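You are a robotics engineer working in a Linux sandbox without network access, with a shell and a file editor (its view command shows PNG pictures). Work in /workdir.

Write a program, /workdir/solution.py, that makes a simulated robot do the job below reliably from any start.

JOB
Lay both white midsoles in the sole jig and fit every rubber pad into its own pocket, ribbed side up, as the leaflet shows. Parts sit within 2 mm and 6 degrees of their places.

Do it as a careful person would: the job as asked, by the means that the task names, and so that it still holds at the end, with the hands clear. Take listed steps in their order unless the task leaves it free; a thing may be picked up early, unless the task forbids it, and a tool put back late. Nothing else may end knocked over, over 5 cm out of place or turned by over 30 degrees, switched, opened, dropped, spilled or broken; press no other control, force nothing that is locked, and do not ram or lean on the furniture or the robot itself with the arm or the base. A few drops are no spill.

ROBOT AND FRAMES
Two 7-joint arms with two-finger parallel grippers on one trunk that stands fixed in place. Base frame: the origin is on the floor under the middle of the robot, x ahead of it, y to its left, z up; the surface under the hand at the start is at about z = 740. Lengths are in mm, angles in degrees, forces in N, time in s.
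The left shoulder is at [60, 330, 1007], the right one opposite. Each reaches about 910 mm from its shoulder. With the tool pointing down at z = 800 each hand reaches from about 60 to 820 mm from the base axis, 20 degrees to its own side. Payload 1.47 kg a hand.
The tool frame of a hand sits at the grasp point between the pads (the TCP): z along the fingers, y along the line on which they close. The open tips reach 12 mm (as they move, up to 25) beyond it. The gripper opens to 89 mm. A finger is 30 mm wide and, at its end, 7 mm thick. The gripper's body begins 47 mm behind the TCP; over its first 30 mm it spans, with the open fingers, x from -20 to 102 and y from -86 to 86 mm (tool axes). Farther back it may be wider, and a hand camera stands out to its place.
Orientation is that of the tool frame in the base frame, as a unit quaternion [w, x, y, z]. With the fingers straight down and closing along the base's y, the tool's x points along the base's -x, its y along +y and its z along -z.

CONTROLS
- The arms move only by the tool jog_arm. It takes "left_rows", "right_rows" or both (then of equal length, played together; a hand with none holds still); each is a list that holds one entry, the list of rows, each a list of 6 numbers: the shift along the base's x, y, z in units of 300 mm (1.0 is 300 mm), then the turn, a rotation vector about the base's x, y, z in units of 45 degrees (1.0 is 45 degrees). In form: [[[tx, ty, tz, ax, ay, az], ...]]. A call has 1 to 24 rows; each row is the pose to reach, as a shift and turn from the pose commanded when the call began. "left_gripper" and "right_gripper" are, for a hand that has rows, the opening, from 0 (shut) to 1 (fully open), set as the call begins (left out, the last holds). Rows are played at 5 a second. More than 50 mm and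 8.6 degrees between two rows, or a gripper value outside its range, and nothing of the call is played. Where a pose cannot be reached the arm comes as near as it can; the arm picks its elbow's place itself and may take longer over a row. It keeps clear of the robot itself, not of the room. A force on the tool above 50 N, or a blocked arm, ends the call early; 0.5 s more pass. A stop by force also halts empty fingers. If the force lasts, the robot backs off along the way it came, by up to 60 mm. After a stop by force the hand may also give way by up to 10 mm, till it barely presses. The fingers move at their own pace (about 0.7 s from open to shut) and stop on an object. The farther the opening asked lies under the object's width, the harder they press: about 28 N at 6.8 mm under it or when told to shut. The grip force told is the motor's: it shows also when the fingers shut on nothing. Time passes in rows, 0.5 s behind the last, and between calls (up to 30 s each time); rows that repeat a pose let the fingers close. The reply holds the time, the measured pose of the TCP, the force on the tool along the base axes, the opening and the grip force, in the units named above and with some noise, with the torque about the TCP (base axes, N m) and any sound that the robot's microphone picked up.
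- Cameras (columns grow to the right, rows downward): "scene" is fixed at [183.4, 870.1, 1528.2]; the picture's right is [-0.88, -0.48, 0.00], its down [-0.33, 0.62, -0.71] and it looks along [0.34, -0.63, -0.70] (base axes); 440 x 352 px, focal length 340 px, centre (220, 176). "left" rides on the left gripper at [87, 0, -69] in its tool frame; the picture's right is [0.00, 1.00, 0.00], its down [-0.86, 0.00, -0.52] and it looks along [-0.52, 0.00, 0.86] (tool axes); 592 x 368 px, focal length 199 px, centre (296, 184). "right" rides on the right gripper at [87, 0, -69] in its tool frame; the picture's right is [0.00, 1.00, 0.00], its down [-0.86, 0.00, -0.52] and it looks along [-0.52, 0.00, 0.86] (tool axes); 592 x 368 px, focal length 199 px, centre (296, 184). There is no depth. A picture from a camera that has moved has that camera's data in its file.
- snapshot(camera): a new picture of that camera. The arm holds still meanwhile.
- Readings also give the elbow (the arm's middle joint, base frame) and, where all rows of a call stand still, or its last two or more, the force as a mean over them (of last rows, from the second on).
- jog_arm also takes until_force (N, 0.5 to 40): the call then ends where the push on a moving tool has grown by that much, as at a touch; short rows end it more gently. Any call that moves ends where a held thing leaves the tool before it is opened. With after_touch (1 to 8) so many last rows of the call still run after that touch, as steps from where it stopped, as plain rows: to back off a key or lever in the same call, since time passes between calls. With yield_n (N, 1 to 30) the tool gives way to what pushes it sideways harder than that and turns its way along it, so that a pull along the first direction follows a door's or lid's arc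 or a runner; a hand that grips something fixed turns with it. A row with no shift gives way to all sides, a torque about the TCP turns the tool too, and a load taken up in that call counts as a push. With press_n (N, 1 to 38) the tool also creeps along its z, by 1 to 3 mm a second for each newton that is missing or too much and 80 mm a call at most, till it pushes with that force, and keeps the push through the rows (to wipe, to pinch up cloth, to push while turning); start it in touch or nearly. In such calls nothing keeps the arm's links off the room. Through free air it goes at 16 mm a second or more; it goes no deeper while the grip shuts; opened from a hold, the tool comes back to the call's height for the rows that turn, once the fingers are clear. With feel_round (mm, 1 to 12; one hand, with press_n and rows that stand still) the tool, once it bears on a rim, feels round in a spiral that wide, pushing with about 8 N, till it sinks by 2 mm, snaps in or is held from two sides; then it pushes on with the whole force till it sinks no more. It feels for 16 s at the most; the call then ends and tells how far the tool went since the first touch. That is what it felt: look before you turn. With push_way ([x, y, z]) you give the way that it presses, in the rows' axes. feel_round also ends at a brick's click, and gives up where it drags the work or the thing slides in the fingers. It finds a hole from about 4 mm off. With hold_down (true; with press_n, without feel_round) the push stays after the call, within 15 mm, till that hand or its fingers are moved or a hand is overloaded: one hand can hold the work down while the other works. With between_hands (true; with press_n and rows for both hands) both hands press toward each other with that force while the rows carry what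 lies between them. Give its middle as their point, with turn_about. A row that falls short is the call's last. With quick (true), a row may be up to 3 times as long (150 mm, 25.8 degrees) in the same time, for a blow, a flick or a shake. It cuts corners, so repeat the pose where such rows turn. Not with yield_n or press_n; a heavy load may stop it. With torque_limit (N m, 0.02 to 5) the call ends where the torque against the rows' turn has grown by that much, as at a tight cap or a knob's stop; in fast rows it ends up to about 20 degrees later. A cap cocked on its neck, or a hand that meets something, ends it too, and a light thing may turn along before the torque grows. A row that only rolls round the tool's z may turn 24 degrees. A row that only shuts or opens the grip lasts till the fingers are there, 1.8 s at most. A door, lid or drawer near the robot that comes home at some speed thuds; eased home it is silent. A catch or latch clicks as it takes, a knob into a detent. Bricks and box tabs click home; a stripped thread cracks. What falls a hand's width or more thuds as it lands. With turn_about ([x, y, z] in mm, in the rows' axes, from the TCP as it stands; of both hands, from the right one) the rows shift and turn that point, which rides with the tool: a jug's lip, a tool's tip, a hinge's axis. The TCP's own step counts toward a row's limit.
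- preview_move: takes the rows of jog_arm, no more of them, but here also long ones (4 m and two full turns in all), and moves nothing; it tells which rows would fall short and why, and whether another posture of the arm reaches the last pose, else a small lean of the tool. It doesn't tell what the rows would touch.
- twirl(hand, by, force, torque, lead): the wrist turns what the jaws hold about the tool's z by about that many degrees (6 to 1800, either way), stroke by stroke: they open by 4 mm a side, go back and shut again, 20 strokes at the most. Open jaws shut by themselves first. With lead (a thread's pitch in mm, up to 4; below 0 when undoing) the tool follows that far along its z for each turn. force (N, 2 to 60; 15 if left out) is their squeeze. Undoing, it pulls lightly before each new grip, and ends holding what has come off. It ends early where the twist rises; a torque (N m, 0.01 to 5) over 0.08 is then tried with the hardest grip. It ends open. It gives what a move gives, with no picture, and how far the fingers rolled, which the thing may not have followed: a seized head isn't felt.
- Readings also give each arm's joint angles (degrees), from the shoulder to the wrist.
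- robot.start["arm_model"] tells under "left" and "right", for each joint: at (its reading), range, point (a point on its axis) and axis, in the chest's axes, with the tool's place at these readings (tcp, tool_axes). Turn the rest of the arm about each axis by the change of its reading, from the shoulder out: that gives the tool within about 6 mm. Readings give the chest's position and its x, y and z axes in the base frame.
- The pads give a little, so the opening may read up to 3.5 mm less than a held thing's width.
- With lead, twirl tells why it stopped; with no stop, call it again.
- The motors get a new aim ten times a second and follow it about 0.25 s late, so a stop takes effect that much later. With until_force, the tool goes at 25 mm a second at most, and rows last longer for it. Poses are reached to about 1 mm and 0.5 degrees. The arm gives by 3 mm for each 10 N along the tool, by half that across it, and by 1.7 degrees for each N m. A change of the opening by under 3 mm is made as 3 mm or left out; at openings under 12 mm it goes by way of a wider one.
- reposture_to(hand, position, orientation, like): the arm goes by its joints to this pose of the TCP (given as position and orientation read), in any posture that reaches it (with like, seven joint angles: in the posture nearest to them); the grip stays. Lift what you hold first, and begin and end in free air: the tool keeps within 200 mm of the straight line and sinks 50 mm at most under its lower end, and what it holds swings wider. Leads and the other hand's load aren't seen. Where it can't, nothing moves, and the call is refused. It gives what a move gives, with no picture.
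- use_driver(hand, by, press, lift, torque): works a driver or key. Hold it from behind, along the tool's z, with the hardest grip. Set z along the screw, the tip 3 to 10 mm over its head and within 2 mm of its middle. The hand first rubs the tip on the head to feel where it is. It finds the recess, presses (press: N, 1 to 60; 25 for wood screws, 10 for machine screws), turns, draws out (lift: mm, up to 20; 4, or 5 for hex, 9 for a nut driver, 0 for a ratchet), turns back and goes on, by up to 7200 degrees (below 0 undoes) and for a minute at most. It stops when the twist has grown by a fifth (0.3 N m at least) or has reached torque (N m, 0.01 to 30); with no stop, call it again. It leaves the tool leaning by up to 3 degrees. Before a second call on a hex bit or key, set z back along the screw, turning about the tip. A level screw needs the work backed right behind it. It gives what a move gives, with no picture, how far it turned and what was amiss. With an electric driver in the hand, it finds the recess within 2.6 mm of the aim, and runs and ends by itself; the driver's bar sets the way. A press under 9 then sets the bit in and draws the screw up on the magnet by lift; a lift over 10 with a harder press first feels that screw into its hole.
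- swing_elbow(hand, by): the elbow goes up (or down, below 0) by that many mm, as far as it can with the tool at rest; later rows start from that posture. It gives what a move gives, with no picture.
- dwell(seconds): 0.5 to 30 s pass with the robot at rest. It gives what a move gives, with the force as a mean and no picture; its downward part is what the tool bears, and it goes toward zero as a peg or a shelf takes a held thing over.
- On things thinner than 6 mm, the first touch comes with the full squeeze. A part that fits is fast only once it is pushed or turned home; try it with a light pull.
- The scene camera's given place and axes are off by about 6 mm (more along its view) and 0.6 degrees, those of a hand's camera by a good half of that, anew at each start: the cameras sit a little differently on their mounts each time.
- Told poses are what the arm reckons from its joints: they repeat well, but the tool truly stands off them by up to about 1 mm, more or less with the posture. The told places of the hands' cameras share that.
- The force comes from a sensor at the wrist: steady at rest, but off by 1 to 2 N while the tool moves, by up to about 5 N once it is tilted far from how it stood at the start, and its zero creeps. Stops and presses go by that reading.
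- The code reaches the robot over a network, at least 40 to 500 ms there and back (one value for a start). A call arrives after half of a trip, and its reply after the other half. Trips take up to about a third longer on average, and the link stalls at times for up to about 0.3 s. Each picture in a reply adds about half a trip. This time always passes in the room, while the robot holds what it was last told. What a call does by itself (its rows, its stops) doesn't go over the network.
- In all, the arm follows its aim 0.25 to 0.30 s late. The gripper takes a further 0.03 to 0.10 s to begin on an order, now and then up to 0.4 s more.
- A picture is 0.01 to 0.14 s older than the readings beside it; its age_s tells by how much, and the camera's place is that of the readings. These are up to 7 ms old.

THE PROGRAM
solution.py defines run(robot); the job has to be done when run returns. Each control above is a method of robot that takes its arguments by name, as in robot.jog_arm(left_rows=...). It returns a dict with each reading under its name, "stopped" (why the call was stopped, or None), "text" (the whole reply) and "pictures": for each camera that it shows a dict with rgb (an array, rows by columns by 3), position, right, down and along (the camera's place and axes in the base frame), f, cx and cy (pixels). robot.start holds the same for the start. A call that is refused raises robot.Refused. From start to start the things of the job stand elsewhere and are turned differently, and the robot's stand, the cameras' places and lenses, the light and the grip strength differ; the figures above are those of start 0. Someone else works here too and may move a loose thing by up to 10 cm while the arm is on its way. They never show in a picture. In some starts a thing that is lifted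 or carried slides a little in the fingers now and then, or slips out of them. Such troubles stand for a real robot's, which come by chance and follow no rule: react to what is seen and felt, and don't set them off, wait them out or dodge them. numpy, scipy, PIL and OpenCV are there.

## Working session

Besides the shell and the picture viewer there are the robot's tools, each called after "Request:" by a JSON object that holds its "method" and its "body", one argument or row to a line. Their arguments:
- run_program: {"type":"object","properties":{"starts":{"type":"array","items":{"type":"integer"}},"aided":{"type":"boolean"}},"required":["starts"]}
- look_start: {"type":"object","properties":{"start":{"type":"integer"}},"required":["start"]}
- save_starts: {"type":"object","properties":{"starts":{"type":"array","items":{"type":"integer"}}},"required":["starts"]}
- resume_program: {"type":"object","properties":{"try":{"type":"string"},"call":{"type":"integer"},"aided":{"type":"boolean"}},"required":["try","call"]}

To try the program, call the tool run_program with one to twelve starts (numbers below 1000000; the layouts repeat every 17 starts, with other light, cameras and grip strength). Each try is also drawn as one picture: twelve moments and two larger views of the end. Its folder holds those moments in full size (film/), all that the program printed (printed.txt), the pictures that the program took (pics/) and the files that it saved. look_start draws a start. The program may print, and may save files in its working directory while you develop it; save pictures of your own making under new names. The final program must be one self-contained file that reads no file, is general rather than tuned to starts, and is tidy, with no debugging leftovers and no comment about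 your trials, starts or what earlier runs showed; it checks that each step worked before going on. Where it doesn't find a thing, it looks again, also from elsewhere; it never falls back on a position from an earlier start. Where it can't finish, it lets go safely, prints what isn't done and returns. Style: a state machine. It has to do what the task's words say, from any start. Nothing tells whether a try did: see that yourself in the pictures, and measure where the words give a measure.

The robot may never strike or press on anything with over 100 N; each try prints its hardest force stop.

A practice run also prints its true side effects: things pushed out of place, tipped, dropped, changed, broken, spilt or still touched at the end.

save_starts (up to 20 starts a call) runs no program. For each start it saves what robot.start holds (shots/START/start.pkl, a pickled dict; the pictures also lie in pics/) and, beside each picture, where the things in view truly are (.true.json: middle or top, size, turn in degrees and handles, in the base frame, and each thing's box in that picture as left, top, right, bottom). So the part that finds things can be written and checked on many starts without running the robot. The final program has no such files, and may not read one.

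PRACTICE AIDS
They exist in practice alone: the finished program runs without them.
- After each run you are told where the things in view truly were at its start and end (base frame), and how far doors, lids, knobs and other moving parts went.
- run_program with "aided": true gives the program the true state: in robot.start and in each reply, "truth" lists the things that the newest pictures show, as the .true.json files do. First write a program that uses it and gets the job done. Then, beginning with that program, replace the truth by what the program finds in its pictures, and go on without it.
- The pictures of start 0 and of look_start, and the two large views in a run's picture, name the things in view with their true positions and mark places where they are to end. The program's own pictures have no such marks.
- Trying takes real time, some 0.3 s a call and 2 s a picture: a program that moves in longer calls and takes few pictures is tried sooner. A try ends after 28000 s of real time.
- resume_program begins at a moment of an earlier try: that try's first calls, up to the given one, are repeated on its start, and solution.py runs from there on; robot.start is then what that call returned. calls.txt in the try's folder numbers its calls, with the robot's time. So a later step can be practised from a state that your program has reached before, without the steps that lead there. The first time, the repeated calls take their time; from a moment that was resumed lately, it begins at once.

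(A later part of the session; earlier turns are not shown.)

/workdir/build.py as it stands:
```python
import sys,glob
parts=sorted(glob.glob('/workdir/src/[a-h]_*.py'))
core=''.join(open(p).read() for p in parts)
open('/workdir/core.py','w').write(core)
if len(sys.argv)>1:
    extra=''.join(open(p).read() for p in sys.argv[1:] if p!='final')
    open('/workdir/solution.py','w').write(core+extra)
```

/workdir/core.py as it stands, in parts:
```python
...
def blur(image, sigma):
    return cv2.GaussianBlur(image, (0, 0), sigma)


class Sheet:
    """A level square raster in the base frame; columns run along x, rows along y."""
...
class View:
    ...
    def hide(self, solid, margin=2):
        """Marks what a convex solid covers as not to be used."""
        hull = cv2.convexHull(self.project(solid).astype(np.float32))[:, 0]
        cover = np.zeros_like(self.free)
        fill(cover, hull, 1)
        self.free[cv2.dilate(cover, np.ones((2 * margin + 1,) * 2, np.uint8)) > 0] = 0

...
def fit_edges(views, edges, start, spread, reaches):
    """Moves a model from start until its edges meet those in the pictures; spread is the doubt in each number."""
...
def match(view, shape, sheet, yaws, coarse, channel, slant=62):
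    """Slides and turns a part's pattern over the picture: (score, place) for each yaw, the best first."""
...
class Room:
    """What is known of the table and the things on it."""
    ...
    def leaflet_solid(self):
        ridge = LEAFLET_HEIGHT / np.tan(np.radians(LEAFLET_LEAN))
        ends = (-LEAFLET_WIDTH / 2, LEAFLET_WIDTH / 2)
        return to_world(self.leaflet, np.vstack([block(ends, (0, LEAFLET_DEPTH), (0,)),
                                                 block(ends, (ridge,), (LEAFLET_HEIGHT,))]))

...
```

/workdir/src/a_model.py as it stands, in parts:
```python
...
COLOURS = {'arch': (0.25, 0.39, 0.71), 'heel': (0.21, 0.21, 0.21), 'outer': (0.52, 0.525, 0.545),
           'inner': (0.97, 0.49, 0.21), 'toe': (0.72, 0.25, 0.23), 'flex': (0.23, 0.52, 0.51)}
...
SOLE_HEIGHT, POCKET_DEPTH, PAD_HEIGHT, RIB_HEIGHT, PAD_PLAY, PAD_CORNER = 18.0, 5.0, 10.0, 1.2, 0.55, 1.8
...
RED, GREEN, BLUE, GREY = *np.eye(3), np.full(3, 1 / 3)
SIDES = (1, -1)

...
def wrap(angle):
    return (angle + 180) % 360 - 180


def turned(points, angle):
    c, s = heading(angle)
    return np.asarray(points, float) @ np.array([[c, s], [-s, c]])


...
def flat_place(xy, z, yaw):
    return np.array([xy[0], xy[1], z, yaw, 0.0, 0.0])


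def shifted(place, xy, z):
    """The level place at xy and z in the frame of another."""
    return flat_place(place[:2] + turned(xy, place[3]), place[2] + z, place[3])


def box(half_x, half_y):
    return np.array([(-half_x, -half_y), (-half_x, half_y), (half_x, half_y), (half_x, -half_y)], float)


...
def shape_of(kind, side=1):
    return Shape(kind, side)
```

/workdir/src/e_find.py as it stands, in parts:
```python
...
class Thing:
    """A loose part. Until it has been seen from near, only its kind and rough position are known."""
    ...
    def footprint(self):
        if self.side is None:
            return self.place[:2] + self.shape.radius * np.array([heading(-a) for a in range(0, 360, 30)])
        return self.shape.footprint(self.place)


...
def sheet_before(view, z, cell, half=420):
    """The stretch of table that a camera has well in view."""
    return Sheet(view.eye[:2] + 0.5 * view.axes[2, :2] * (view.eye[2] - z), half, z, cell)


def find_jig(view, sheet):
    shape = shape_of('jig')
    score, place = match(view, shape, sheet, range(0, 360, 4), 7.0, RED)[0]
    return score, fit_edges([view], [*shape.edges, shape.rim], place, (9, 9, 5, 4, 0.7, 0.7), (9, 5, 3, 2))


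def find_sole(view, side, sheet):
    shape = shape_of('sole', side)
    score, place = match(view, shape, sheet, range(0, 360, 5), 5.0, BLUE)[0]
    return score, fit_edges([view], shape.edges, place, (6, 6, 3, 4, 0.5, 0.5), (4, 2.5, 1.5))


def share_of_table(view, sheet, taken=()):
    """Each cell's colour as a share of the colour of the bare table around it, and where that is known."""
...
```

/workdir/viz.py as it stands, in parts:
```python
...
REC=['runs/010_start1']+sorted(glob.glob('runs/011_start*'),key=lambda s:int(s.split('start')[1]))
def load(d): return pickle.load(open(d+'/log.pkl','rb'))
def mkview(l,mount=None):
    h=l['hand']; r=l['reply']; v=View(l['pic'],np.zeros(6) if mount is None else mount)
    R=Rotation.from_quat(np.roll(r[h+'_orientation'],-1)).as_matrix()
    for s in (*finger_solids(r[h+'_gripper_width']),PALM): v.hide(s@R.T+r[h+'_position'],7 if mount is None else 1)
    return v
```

```bash
cd /workdir && cat >> src/e_find.py <<'E'

def colour_cells(share, kind):
    """Where the colour is that of this kind of pad."""
    def split(colour):
        return np.log(colour.mean(-1)), colour / colour.mean(-1, keepdims=True)

    (light, tint), (own_light, own_tint) = split(share), split(np.array(COLOURS[kind]))
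    off = np.linalg.norm(tint - own_tint, axis=-1)
    if kind == 'outer':
        return (off < 0.1) & (np.abs(light - own_light) < 0.24)
    if kind == 'heel':
        return (off < 0.2) & (light < own_light + 0.45)
    rival = np.min([np.linalg.norm(tint - split(np.array(other))[1], axis=-1) for other in COLOURS.values()], 0)
    return (off < 0.36) & (off <= rival) & (np.abs(light - own_light) < 0.7)


def pad_blobs(view, sheet, taken, kinds=COLOURS):
    """Patches of a pad's colour and size: (kind, xy, score)."""
    share, valid = share_of_table(view, sheet, taken)
    share = blur(share, 0.7)
    bare = (np.abs(np.log(share)).max(2) < 0.33) & valid
    blobs = []
    for kind in kinds:
        cells = cv2.morphologyEx((colour_cells(share, kind) & valid).astype(np.uint8), cv2.MORPH_OPEN, np.ones((4, 4)))
        count, labels, stats, middles = cv2.connectedComponentsWithStats(cells)
        area = cv2.contourArea(shape_of(kind).outline.astype(np.float32)) / sheet.cell ** 2
        for label in range(1, count):
            size = np.log(stats[label, cv2.CC_STAT_AREA] / area) - 0.1
            if abs(size) < 0.9:
                away = cv2.distanceTransform((labels != label).astype(np.uint8), cv2.DIST_L2, 3) * sheet.cell
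                alone = bare[(away > 7) & (away < 14)].mean()
                blobs.append((kind, sheet.xy(*middles[label]), np.exp(-size ** 2) * (0.2 + 0.8 * alone ** 2)))
    return blobs


def gather_pads(blobs, table):
    """Joins the sightings from several views. What truly lies on the table is seen at one spot from everywhere."""
    things = []
    for kind, xy, score in sorted(blobs, key=lambda blob: -blob[2]):
        same = [thing for thing in things if thing.kind == kind and np.linalg.norm(thing.place[:2] - xy) < 14]
        if same:
            same[0].place[:2] += (xy - same[0].place[:2]) * score / (same[0].score + score)
            same[0].score += score
        else:
            things.append(Thing(kind, flat_place(xy, table, 0), score))
    return things


def identify_pad(view, kind, near, z, spread=24):
    """Which of the pair lies about there, and how: (side, fit, the lead over the next best reading)."""
    sheet = Sheet(near, shape_of(kind).radius + spread, z + PAD_HEIGHT, 0.7)
    readings = []
    for side in SIDES if kind not in ALIKE else (1,):
        shape = shape_of(kind, side)
        found = match(view, shape, sheet, range(0, 360, 5), 2.5, shape.vivid * 0.5 + GREY * 0.5)
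        opposite = next(place for _, place in found if abs(wrap(place[3] - found[0][1][3])) > 150)
        for place in (found[0][1], opposite):
            readings.append((side, fit_edges([view], shape.edges, place, (4, 4, 0, 6, 0, 0), (2.5, 1.5, 1))))
    readings.sort(key=lambda reading: reading[1].misfit)
    return *readings[0], readings[1][1].misfit - readings[0][1].misfit

E
sed -i "s/^SIDES = (1, -1)/SIDES, ALIKE = (1, -1), ('arch', 'heel')/" src/a_model.py
python build.py; cat > t7.py <<'E'
from viz import *
import time,sys
np.set_printoptions(linewidth=200,suppress=True,precision=2)
for d in REC:
    D=load(d); S=[l for l in D['log'] if l['tag']=='survey']; V=[mkview(S[i]) for i in (0,1,2,3,7,8,9,10)]; T=D['things']
    tl=[t for t in T if t['name']=='leaflet'][0]; room=Room(); room.leaflet=shifted(flat_place(tl['centre'],740,tl['yaw']),(0,-96.5),0)
    tj=[t for t in T if t['name']=='sole jig'][0]
    t0=time.time()
    for v in V: v.hide(room.leaflet_solid(),3)
    J=[find_jig(v,sheet_before(v,752,2.5)) for v in V]; t1=time.time()
    print(d,'jig',[(round(s,2),round(f.quality,2),f.count,int(np.abs(f.place[:2]-tj['centre'][:2]).max()),int(abs(wrap(f.place[3]-tj['yaw'])))) for s,f in sorted(J,key=lambda x:-x[0])[:5]])
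    for side in SIDES:
        J=[find_sole(v,side,sheet_before(v,758,2.5)) for v in V]
        print('   sole',side,[(round(s,2),round(f.quality,2),f.count,int(min(np.abs(f.place[:2]-t['centre'][:2]).max()+abs(wrap(f.place[3]-t['yaw'])) for t in T if t['name']=='midsole'))) for s,f in sorted(J,key=lambda x:-x[0])[:6]])
    t2=time.time()
    taken=[shape_of('jig').footprint(flat_place(tj['centre'],740,tj['yaw']))]+[turned(box(40,105),t['yaw'])+t['centre'][:2] for t in T if t['name']=='midsole']
    P=gather_pads([b for v in V for b in pad_blobs(v,sheet_before(v,746,2.0),taken)],740); t3=time.time()
    good=[];bad=[]
    for p in P:
        e=min(np.linalg.norm(p.place[:2]-t['centre'][:2]) for t in T if t['name'].split()[0]==p.kind and t['name']!='heel lift')
        (good if e<16 else bad).append((p.kind,round(float(p.score),1),int(e)) if e<16 else (p.kind,round(float(p.score),1),p.place[:2].astype(int).tolist()))
    print('   pads',len(good),sorted(good,key=lambda x:x[1])[:3],max(g[2] for g in good),'bad',sorted([b for b in bad if b[1]>.4],key=lambda x:-x[1])[:4],len(bad),np.round([t1-t0,t2-t1,t3-t2],1))
    if len(sys.argv)>1: break
E
python t7.py
```

```text
runs/010_start1 jig [(0.59, 1.0, 402, 3, 0), (0.57, 0.95, 408, 0, 0), (0.55, 0.95, 500, 3, 0), (0.54, 0.94, 464, 0, 0), (0.32, 0.17, 510, 596, 150)]
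   sole 1 [(0.8, 1.0, 573, 6), (0.77, 1.0, 545, 5), (0.75, 1.0, 493, 3), (0.69, 0.99, 439, 0), (0.6, 0.92, 299, 1), (0.44, 0.43, 573, 22)]
   sole -1 [(0.9, 0.97, 574, 1), (0.84, 1.0, 529, 4), (0.84, 0.98, 574, 0), (0.83, 0.97, 574, 2), (0.5, 1.0, 225, 1), (0.47, 0.99, 160, 6)]
   pads 13 [('flex', 0.5, 15), ('toe', 1.0, 1), ('inner', 1.7, 2)] 15 bad [('heel', 1.8, [579, 525]), ('inner', 1.2, [613, -312]), ('outer', 1.0, [823, 578]), ('inner', 0.7, [113, -725])] 23 [14.9 17.6  3.5]
runs/011_start0 jig [(0.54, 0.99, 422, 2, 0), (0.48, 0.94, 463, 1, 0), (0.46, 0.97, 487, 3, 0), (0.36, 0.97, 382, 2, 0), (0.32, 0.98, 111, 4, 0)]
   sole 1 [(0.84, 1.0, 512, 3), (0.82, 0.99, 540, 4), (0.76, 0.99, 573, 2), (0.76, 1.0, 573, 3), (0.45, 0.52, 573, 20), (0.42, 0.34, 567, 22)]
   sole -1 [(0.76, 0.99, 560, 2), (0.72, 0.98, 574, 2), (0.69, 0.99, 568, 4), (0.63, 0.94, 574, 2), (0.52, 0.98, 309, 4), (0.41, 0.51, 546, 14)]
   pads 12 [('flex', 1.2, 5), ('outer', 1.6, 1), ('toe', 1.7, 2)] 5 bad [('heel', 1.9, [584, 674]), ('outer', 1.7, [574, 369]), ('outer', 1.0, [703, -68]), ('inner', 0.7, [110, -676])] 30 [14.3 17.8  3.2]
runs/011_start2 jig [(0.58, 0.98, 427, 3, 0), (0.56, 0.95, 501, 4, 0), (0.49, 0.97, 415, 4, 0), (0.48, 0.98, 398, 4, 0), (0.43, 0.96, 369, 5, 0)]
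   sole 1 [(0.68, 1.0, 573, 5), (0.67, 1.0, 567, 2), (0.65, 0.99, 395, 4), (0.61, 0.99, 406, 1), (0.56, 1.0, 455, 4), (0.47, 0.96, 420, 3)]
   sole -1 [(0.83, 0.98, 574, 3), (0.76, 0.97, 560, 4), (0.66, 0.96, 367, 5), (0.55, 1.0, 298, 4), (0.51, 0.99, 270, 4), (0.45, 0.49, 574, 26)]
   pads 13 [('toe', 0.6, 12), ('toe', 1.5, 4), ('toe', 1.8, 4)] 12 bad [('heel', 1.5, [585, 628]), ('outer', 1.3, [674, 257]), ('outer', 0.9, [565, 278]), ('inner', 0.7, [115, -695])] 22 [14.8 18.   2.9]
runs/011_start3 jig [(0.52, 0.91, 421, 1, 0), (0.51, 0.98, 487, 2, 0), (0.51, 0.93, 461, 1, 0), (0.34, 0.99, 109, 2, 0), (0.33, 0.96, 338, 1, 0)]
   sole 1 [(0.83, 0.99, 573, 3), (0.81, 1.0, 573, 1), (0.79, 1.0, 472, 2), (0.73, 1.0, 423, 2), (0.45, 0.55, 573, 19), (0.39, 0.19, 573, 300)]
   sole -1 [(0.86, 0.99, 574, 3), (0.82, 0.98, 574, 2), (0.63, 1.0, 337, 1), (0.57, 0.95, 316, 2), (0.44, 0.53, 558, 18), (0.42, 0.97, 146, 3)]
   pads 13 [('flex', 0.8, 12), ('flex', 1.6, 4), ('inner', 1.6, 1)] 12 bad [('heel', 1.8, [585, 674]), ('outer', 1.5, [572, -62]), ('outer', 0.9, [619, 41]), ('outer', 0.8, [612, -296])] 30 [15.2 17.3  2.8]
runs/011_start4 jig [(0.55, 0.99, 411, 3, 0), (0.51, 0.98, 404, 1, 0), (0.5, 0.95, 427, 3, 0), (0.45, 0.96, 490, 1, 0), (0.31, 0.18, 422, 518, 22)]
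   sole 1 [(0.76, 1.0, 498, 1), (0.75, 1.0, 566, 2), (0.74, 0.98, 557, 1), (0.73, 0.99, 573, 4), (0.49, 0.64, 365, 20), (0.45, 1.0, 186, 3)]
   sole -1 [(0.87, 0.99, 538, 1), (0.85, 0.99, 574, 2), (0.78, 1.0, 503, 3), (0.77, 0.99, 416, 1), (0.63, 0.99, 251, 5), (0.5, 0.99, 243, 1)]
   pads 12 [('outer', 1.8, 4), ('toe', 1.9, 1), ('flex', 1.9, 2)] 6 bad [('heel', 3.7, [585, 477]), ('heel', 1.5, [691, 829]), ('outer', 1.0, [560, 174]), ('outer', 0.8, [752, -501])] 25 [14.9 16.5  2.9]
runs/011_start5 jig [(0.62, 0.99, 390, 4, 0), (0.59, 0.98, 510, 5, 0), (0.57, 0.97, 434, 3, 0), (0.56, 0.99, 423, 5, 0), (0.31, 0.34, 380, 562, 22)]
   sole 1 [(0.75, 1.0, 562, 5), (0.69, 1.0, 384, 6), (0.69, 1.0, 573, 3), (0.66, 1.0, 413, 3), (0.65, 1.0, 348, 5), (0.43, 0.43, 573, 26)]
   sole -1 [(0.86, 1.0, 574, 4), (0.85, 1.0, 488, 5), (0.85, 0.99, 511, 3), (0.77, 0.99, 415, 7), (0.68, 1.0, 389, 7), (0.44, 0.4, 560, 14)]
   pads 12 [('heel', 1.3, 3), ('flex', 1.7, 2), ('toe', 1.7, 1)] 7 bad [('heel', 3.8, [584, 478]), ('heel', 1.8, [693, 826]), ('outer', 1.5, [506, 155]), ('toe', 1.1, [595, -310])] 28 [13.6 15.9  3.1]
runs/011_start6 jig [(0.57, 0.97, 487, 5, 0), (0.43, 0.99, 507, 6, 0), (0.39, 0.94, 459, 4, 0), (0.39, 0.94, 338, 5, 0), (0.35, 0.98, 437, 4, 0)]
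   sole 1 [(0.69, 0.99, 552, 6), (0.68, 1.0, 398, 6), (0.47, 0.46, 573, 27), (0.45, 0.43, 570, 22), (0.43, 0.57, 573, 21), (0.39, 0.33, 523, 19)]
   sole -1 [(0.81, 0.97, 570, 5), (0.79, 1.0, 523, 5), (0.78, 0.96, 574, 7), (0.74, 0.84, 574, 2), (0.65, 0.85, 419, 2), (0.35, 0.2, 573, 347)]
   pads 14 [('heel', 0.2, 12), ('flex', 0.4, 14), ('flex', 1.6, 8)] 14 bad [('heel', 1.8, [580, 634]), ('outer', 0.8, [826, 696]), ('inner', 0.7, [109, -692]), ('outer', 0.6, [612, 797])] 24 [14.1 13.6  2.7]
runs/011_start8 jig [(0.56, 1.0, 503, 3, 0), (0.43, 0.97, 510, 1, 0), (0.4, 0.99, 474, 3, 0), (0.33, 0.32, 335, 624, 89), (0.32, 0.96, 407, 1, 0)]
   sole 1 [(0.74, 1.0, 492, 2), (0.74, 1.0, 573, 3), (0.73, 0.99, 568, 1), (0.67, 0.95, 573, 1), (0.48, 0.5, 262, 25), (0.41, 0.46, 573, 18)]
   sole -1 [(0.77, 0.94, 574, 3), (0.75, 1.0, 524, 3), (0.6, 0.97, 277, 3), (0.5, 0.95, 164, 3), (0.48, 0.53, 574, 17), (0.44, 0.98, 129, 3)]
   pads 12 [('inner', 1.9, 5), ('heel', 1.9, 2), ('heel', 2.8, 2)] 6 bad [('heel', 1.8, [634, 579]), ('outer', 1.1, [643, 231]), ('outer', 1.0, [590, 245]), ('outer', 0.8, [635, -569])] 31 [15.5 15.2  2.1]
runs/011_start9 jig [(0.53, 0.99, 397, 4, 0), (0.53, 0.96, 510, 9, 0), (0.52, 0.99, 427, 8, 0), (0.49, 0.96, 435, 2, 0), (0.31, 0.19, 369, 557, 113)]
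   sole 1 [(0.79, 1.0, 573, 4), (0.78, 1.0, 500, 5), (0.63, 1.0, 405, 8), (0.62, 1.0, 362, 4), (0.58, 1.0, 331, 9), (0.44, 0.41, 573, 32)]
   sole -1 [(0.86, 0.99, 554, 7), (0.81, 0.96, 451, 5), (0.79, 0.99, 574, 8), (0.75, 1.0, 483, 5), (0.6, 1.0, 273, 5), (0.5, 1.0, 263, 6)]
   pads 15 [('outer', 0.6, 13), ('inner', 0.8, 10), ('inner', 0.8, 11)] 13 bad [('heel', 3.8, [581, 478]), ('heel', 1.6, [688, 826]), ('outer', 1.2, [475, 137]), ('outer', 0.8, [633, -644])] 31 [12.3 18.1  3. ]
runs/011_start11 jig [(0.6, 0.99, 405, 3, 0), (0.59, 1.0, 401, 0, 0), (0.56, 0.98, 434, 1, 0), (0.5, 0.96, 510, 3, 0), (0.31, 0.33, 256, 671, 89)]
   sole 1 [(0.91, 1.0, 573, 0), (0.89, 1.0, 540, 1), (0.7, 1.0, 391, 1), (0.69, 0.94, 430, 5), (0.59, 1.0, 323, 6), (0.46, 0.38, 573, 15)]
   sole -1 [(0.89, 0.99, 574, 5), (0.86, 0.95, 538, 1), (0.85, 0.99, 574, 4), (0.75, 1.0, 381, 4), (0.59, 1.0, 308, 1), (0.42, 0.36, 541, 22)]
   pads 13 [('flex', 0.3, 12), ('inner', 0.9, 7), ('toe', 1.7, 5)] 12 bad [('heel', 3.6, [586, 478]), ('heel', 1.3, [693, 828]), ('outer', 1.0, [821, 536]), ('outer', 0.8, [748, -494])] 27 [15.7 16.5  2.3]
runs/011_start13 jig [(0.58, 0.99, 501, 2, 0), (0.56, 0.98, 498, 1, 0), (0.54, 0.98, 507, 2, 0), (0.52, 0.96, 469, 1, 0), (0.33, 0.3, 447, 523, 26)]
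   sole 1 [(0.84, 1.0, 573, 5), (0.83, 0.99, 557, 4), (0.73, 1.0, 450, 3), (0.7, 0.99, 404, 1), (0.66, 0.94, 379, 0), (0.47, 0.47, 573, 21)]
   sole -1 [(0.78, 0.98, 574, 1), (0.75, 0.99, 532, 3), (0.74, 0.99, 574, 1), (0.72, 0.98, 574, 2), (0.49, 1.0, 221, 1), (0.46, 0.98, 171, 5)]
   pads 12 [('inner', 1.0, 5), ('heel', 1.5, 2), ('outer', 1.9, 4)] 6 bad [('heel', 1.6, [630, 527]), ('arch', 0.9, [158, -796]), ('outer', 0.9, [515, 184]), ('outer', 0.7, [429, -516])] 29 [14.2 15.4  3.2]
runs/011_start14 jig [(0.64, 0.97, 510, 3, 0), (0.58, 1.0, 416, 2, 0), (0.56, 0.99, 404, 2, 0), (0.41, 0.96, 417, 3, 0), (0.4, 0.88, 317, 3, 0)]
   sole 1 [(0.75, 1.0, 573, 5), (0.73, 1.0, 573, 2), (0.68, 0.99, 380, 3), (0.63, 0.98, 520, 3), (0.61, 0.98, 288, 3), (0.56, 0.84, 290, 5)]
   sole -1 [(0.74, 0.99, 564, 2), (0.7, 0.96, 574, 3), (0.7, 0.99, 525, 4), (0.67, 1.0, 574, 2), (0.52, 0.68, 339, 21), (0.44, 0.51, 574, 26)]
   pads 12 [('arch', 1.0, 7), ('flex', 1.3, 8), ('toe', 1.5, 4)] 8 bad [('heel', 1.8, [582, 578]), ('outer', 0.9, [821, 637]), ('inner', 0.7, [116, -711]), ('outer', 0.6, [478, -504])] 18 [15.3 16.9  2.9]
runs/011_start16 jig [(0.57, 1.0, 418, 3, 0), (0.53, 0.94, 502, 3, 0), (0.5, 0.95, 403, 1, 0), (0.47, 0.96, 424, 1, 0), (0.38, 0.93, 316, 5, 0)]
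   sole 1 [(0.82, 1.0, 573, 3), (0.78, 1.0, 536, 3), (0.72, 1.0, 479, 1), (0.7, 1.0, 388, 4), (0.56, 0.98, 279, 4), (0.5, 0.87, 320, 3)]
   sole -1 [(0.86, 0.99, 565, 3), (0.81, 0.99, 574, 0), (0.8, 0.99, 558, 2), (0.78, 0.94, 553, 1), (0.51, 0.68, 349, 17), (0.45, 0.45, 574, 18)]
   pads 12 [('flex', 1.5, 4), ('toe', 1.5, 4), ('arch', 1.9, 4)] 5 bad [('heel', 1.8, [589, 577]), ('outer', 1.2, [697, -161]), ('outer', 1.1, [827, 637]), ('outer', 0.8, [545, 228])] 21 [14.7 16.7  2.5]
```

```bash
cd /workdir && ls && cat build.py && wc -l src/*.py && cat src/a_model.py
```

```text
avg.py
ba1.py
build.py
colstat.py
core.py
dev.py
exp_rec.py
geo.py
jig_outline.pkl
lib0.py
lib1.py
m1.png
m2.png
pad_avg.pkl
pics
pins.npy
pockets.pkl
polys.py
runs
shots
sole_avg.npy
solution.py
src
start0
t0.py
t1.py
t2.py
t3.py
t4.py
t5.py
t6.py
t7.py
tab.py
v0.png
v1.png
v2.png
v3.png
v4.png
v5.png
v6.png
v7.png
v8.png
viz.py
import sys,glob
parts=sorted(glob.glob('/workdir/src/[a-h]_*.py'))
core=''.join(open(p).read() for p in parts)
open('/workdir/core.py','w').write(core)
if len(sys.argv)>1:
    extra=''.join(open(p).read() for p in sys.argv[1:] if p!='final')
    open('/workdir/solution.py','w').write(core+extra)
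  210 src/a_model.py
  183 src/b_vision.py
  175 src/c_arm.py
   72 src/d_room.py
  138 src/e_find.py
  778 total
"""Lays both midsoles in the sole jig and fits the twelve rubber pads, in the leaflet's order.

Lengths are in mm, angles in degrees. The place of a thing is [x, y, z of its foot, yaw, tilt about x, tilt about y].
"""
from collections import Counter, namedtuple
from functools import lru_cache
from itertools import product

import cv2
import numpy as np
from scipy.ndimage import gaussian_filter1d
from scipy.optimize import least_squares
from scipy.spatial.transform import Rotation

# ---------------------------------------------------------------- the parts

# Seen from above with the toe toward +y; side -1 is the mirror image. Polygons run clockwise.
SOLE = [(4.7, 104.8), (14.7, 102.9), (23.3, 97.4), (30.4, 90.1), (35.3, 81.2), (38.1, 71.4), (39.3, 61.2),
        (39.8, 51.0), (38.8, 40.9), (36.4, 31.0), (32.3, 21.7), (26.7, 13.1), (22.5, 3.8), (20.3, -6.2),
        (18.9, -16.3), (19.3, -26.5), (21.7, -36.4), (23.9, -46.3), (24.9, -56.5), (25.7, -66.7), (25.2, -76.9),
        (22.0, -86.6), (16.6, -95.2), (8.8, -101.8), (-0.9, -104.9), (-10.8, -102.6), (-18.9, -96.4),
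        (-24.7, -88.0), (-28.1, -78.4), (-29.3, -68.3), (-29.4, -58.1), (-29.6, -47.9), (-29.7, -37.6),
        (-29.9, -27.4), (-30.3, -17.2), (-31.9, -7.2), (-33.9, 2.8), (-36.4, 12.7), (-38.9, 22.6), (-39.8, 32.8),
        (-39.8, 43.0), (-39.4, 53.2), (-36.8, 63.0), (-32.6, 72.4), (-27.5, 81.2), (-21.1, 89.2), (-13.3, 95.7),
        (-4.9, 101.6)]
POCKETS = {
    'arch': [(-16.12, -41.43), (-22.16, 3.51), (10.72, 3.5), (4.66, -41.37)],
    'heel': [(-9.89, -98.91), (-20.07, -89.35), (-23.66, -71.84), (-22.62, -52.44), (19.23, -52.45),
             (20.18, -71.82), (16.63, -89.36), (6.47, -99.02)],
    'outer': [(-31.05, 11.21), (-34.96, 26.84), (-35.16, 39.15), (-3.29, 46.93), (-3.25, 18.14)],
    'inner': [(0.88, 19.21), (0.8, 48.11), (34.72, 56.49), (34.05, 41.78), (29.35, 26.34)],
    'toe': [(-29.48, 66.64), (-23.24, 79.29), (-15.99, 87.81), (2.92, 100.08), (8.8, 99.92), (16.58, 96.49),
            (26.33, 87.93), (29.67, 81.21)],
    'flex': [(-35.05, 43.19), (-34.84, 53.26), (-32.25, 61.83), (31.49, 77.7), (34.55, 60.54)]}
GROOVE_AT = {'arch': -2.15, 'heel': -58.45, 'outer': 38.4, 'inner': 46.95, 'toe': 93.15, 'flex': 69.85}
GROOVE_PITCH = 6.0
# Colour as a share of the table's.
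COLOURS = {'arch': (0.25, 0.39, 0.71), 'heel': (0.21, 0.21, 0.21), 'outer': (0.52, 0.525, 0.545),
           'inner': (0.97, 0.49, 0.21), 'toe': (0.72, 0.25, 0.23), 'flex': (0.23, 0.52, 0.51)}
# Grips as (x, y, line of closing). The first suits the part's seat, the others only serve to shift it.
GRIPS = {'sole': [(-4.0, -17.0, 0)],
         'arch': [(-5.7, -19.0, 90), (-5.7, -17.0, 0)],
         'heel': [(-1.7, -75.7, 90), (-1.7, -68.0, 0)],
         'outer': [(-18.3, 29.0, 103.9), (-19.0, 32.0, 0)],
         'inner': [(16.8, 37.7, 103.9), (17.5, 42.0, 0)],
         'toe': [(4.0, 86.5, 103.9), (0.0, 75.5, 13.9)],
         'flex': [(-0.3, 60.5, 103.9), (-0.3, 59.0, 10)]}
JIG_SIZE, JIG_HEIGHT, JIG_BED = (230.0, 250.0), 12.0, (-54.24, 1.62)
SOLE_HEIGHT, POCKET_DEPTH, PAD_HEIGHT, RIB_HEIGHT, PAD_PLAY, PAD_CORNER = 18.0, 5.0, 10.0, 1.2, 0.55, 1.8
LEAFLET_WIDTH, LEAFLET_DEPTH, LEAFLET_HEIGHT, LEAFLET_LEAN = 420.0, 193.0, 265.0, 63.0
LEAFLET_PATCHES = [[(-90, 35), (-65, 128), (42, 110), (18, 15)], [(83, 15), (83, 117), (177, 117), (177, 15)],
                   [(-190, 153), (-190, 225), (-105, 225), (-105, 153)]]
RED, GREEN, BLUE, GREY = *np.eye(3), np.full(3, 1 / 3)
SIDES, ALIKE = (1, -1), ('arch', 'heel')


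def heading(angle):
    return np.array([np.cos(np.radians(angle)), np.sin(np.radians(angle))])


def bearing(vector):
    return np.degrees(np.arctan2(vector[1], vector[0]))


def wrap(angle):
    return (angle + 180) % 360 - 180


def turned(points, angle):
    c, s = heading(angle)
    return np.asarray(points, float) @ np.array([[c, s], [-s, c]])


def at_height(points, z):
    return np.column_stack([points, np.broadcast_to(z, len(points))])


def rotation(vector):
    return cv2.Rodrigues(np.radians(np.array(vector, float)))[0]


def attitude(place):
    return rotation((0, 0, place[3])) @ rotation((place[4], place[5], 0))


def to_world(place, points):
    return np.asarray(points, float) @ attitude(place).T + place[:3]


def flat_place(xy, z, yaw):
    return np.array([xy[0], xy[1], z, yaw, 0.0, 0.0])


def shifted(place, xy, z):
    """The level place at xy and z in the frame of another."""
    return flat_place(place[:2] + turned(xy, place[3]), place[2] + z, place[3])


def box(half_x, half_y):
    return np.array([(-half_x, -half_y), (-half_x, half_y), (half_x, half_y), (half_x, -half_y)], float)


def mirrored(polygon, side):
    return (np.array(polygon, float) * (side, 1))[::side]


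def side_normals(polygon):
    along = np.roll(polygon, -1, 0) - polygon
    return along[:, ::-1] * (-1, 1) / np.linalg.norm(along, axis=1)[:, None]


def grown(polygon, by):
    after = side_normals(polygon)
    before = np.roll(after, 1, 0)
    return polygon + by * (before + after) / (1 + (before * after).sum(1))[:, None]


def rounded(polygon, radius):
    after = side_normals(polygon)
    points = []
    for centre, first, last in zip(grown(polygon, -radius), np.roll(after, 1, 0), after):
        sweep = wrap(bearing(last) - bearing(first))
        steps = np.linspace(0, sweep, 2 + int(abs(sweep) / 25))
        points += [centre + radius * heading(bearing(first) + step) for step in steps]
    return np.array(points)


def along_outline(polygon, spacing, corner_gap=0.0):
    """Evenly spaced points on a polygon, and their outward normals."""
    ends = np.r_[0, np.cumsum(np.linalg.norm(np.roll(polygon, -1, 0) - polygon, axis=1))]
    way = np.arange(spacing / 2, ends[-1], spacing)
    edge = np.searchsorted(ends, way) - 1
    keep = np.minimum(way - ends[edge], ends[edge + 1] - way) >= corner_gap
    closed = np.vstack([polygon, polygon[:1]])
    points = np.column_stack([np.interp(way, ends, closed[:, k]) for k in (0, 1)])
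    return points[keep], side_normals(polygon)[edge[keep]]


def depth_inside(polygon, points):
    """How far each point lies inside the polygon (negative outside)."""
    contour = np.asarray(polygon, np.float32)
    return np.array([cv2.pointPolygonTest(contour, (float(x), float(y)), True) for x, y in points])


# An edge to be looked for in a picture. look: 'rise' or 'fall' of brightness along the normals, or a 'light' or
# 'dark' line. Where a wall faces the camera, the edge shows at the height `foot`.
Edge = namedtuple('Edge', 'points normals z foot channel look')
Grip = namedtuple('Grip', 'point line width')


class Shape:
    """One kind of part, in its own frame: what it looks like and how it is held."""

    def __init__(self, kind, side):
        self.kind, self.side = kind, side
        self.seat = np.zeros(2)
        {'jig': self._jig, 'sole': self._sole}.get(kind, self._pad)()
        self.radius = np.linalg.norm(self.outline, axis=1).max()
        self.grips = [self._grip(*grip) for grip in GRIPS.get(kind, [])]

    def _jig(self):
        self.outline, self.height = box(JIG_SIZE[0] / 2, JIG_SIZE[1] / 2), JIG_HEIGHT
        self.beds = [mirrored(np.add(SOLE, JIG_BED), side) for side in SIDES]
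        self.edges = [Edge(*along_outline(bed, 3), JIG_HEIGHT, JIG_HEIGHT, RED, 'light') for bed in self.beds]
        self.rim = Edge(*along_outline(self.outline, 5, 5), JIG_HEIGHT, 0, RED, 'rise')

    def _sole(self):
        self.outline, self.height = mirrored(SOLE, self.side), SOLE_HEIGHT
        self.seat = np.multiply(JIG_BED, (self.side, 1))
        self.pockets = {kind: mirrored(pocket, self.side) for kind, pocket in POCKETS.items()}
        self.rim = Edge(*along_outline(self.outline, 2.5), SOLE_HEIGHT, SOLE_HEIGHT, BLUE, 'fall')
        self.lips = {kind: Edge(*along_outline(pocket, 2, 1.5), SOLE_HEIGHT, SOLE_HEIGHT, BLUE, 'rise')
                     for kind, pocket in self.pockets.items()}
        self.edges = [self.rim, *self.lips.values()]

    def _pad(self):
        pocket = mirrored(POCKETS[self.kind], self.side)
        self.seat = (pocket.min(0) + pocket.max(0)) / 2
        self.outline, self.height = rounded(grown(pocket - self.seat, -PAD_PLAY), PAD_CORNER), PAD_HEIGHT
        colour = np.array(COLOURS[self.kind])
        dim, self.vivid = np.eye(3)[[colour.argmin(), colour.argmax()]] if np.ptp(colour) > 0.1 else (1.5 * GREY, GREY)
        self.against_table = dim - 0.5 * self.vivid
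        rows = (GROOVE_AT[self.kind] - self.seat[1]) % GROOVE_PITCH + GROOVE_PITCH * np.arange(-5, 5)
        points = np.array(list(product(np.arange(-36.0, 36.0), rows)))
        between_ribs = np.minimum(*[depth_inside(self.outline, points + (0, dy)) for dy in (-2, 2)]) > 1.3
        self.grooves = points[between_ribs]
        shoulder = PAD_HEIGHT - RIB_HEIGHT
        self.rim = Edge(*along_outline(self.outline, 0.8), shoulder, 0, self.against_table, 'rise')
        middle = PAD_HEIGHT - RIB_HEIGHT / 2
        self.ribs = Edge(self.grooves, np.tile([0.0, 1.0], (len(self.grooves), 1)), middle, middle, self.vivid, 'dark')
        self.edges = [self.rim, self.ribs]

    def _grip(self, x, y, line):
        point = np.array([x * self.side, y]) - (0 if self.kind == 'sole' else self.seat)
        line = line * self.side
        local = turned(along_outline(self.outline, 0.5)[0] - point, -line)
        across = local[np.abs(local[:, 1]) < 15, 0]
        return Grip(point + heading(line) * (across.min() + across.max()) / 2, line, np.ptp(across))

    def footprint(self, place):
        return place[:2] + turned(self.outline, place[3])

    def solid(self, place):
        return to_world(place, np.vstack([at_height(self.outline, 0), at_height(self.outline, self.height)]))


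@lru_cache(maxsize=None)
def shape_of(kind, side=1):
    return Shape(kind, side)
```

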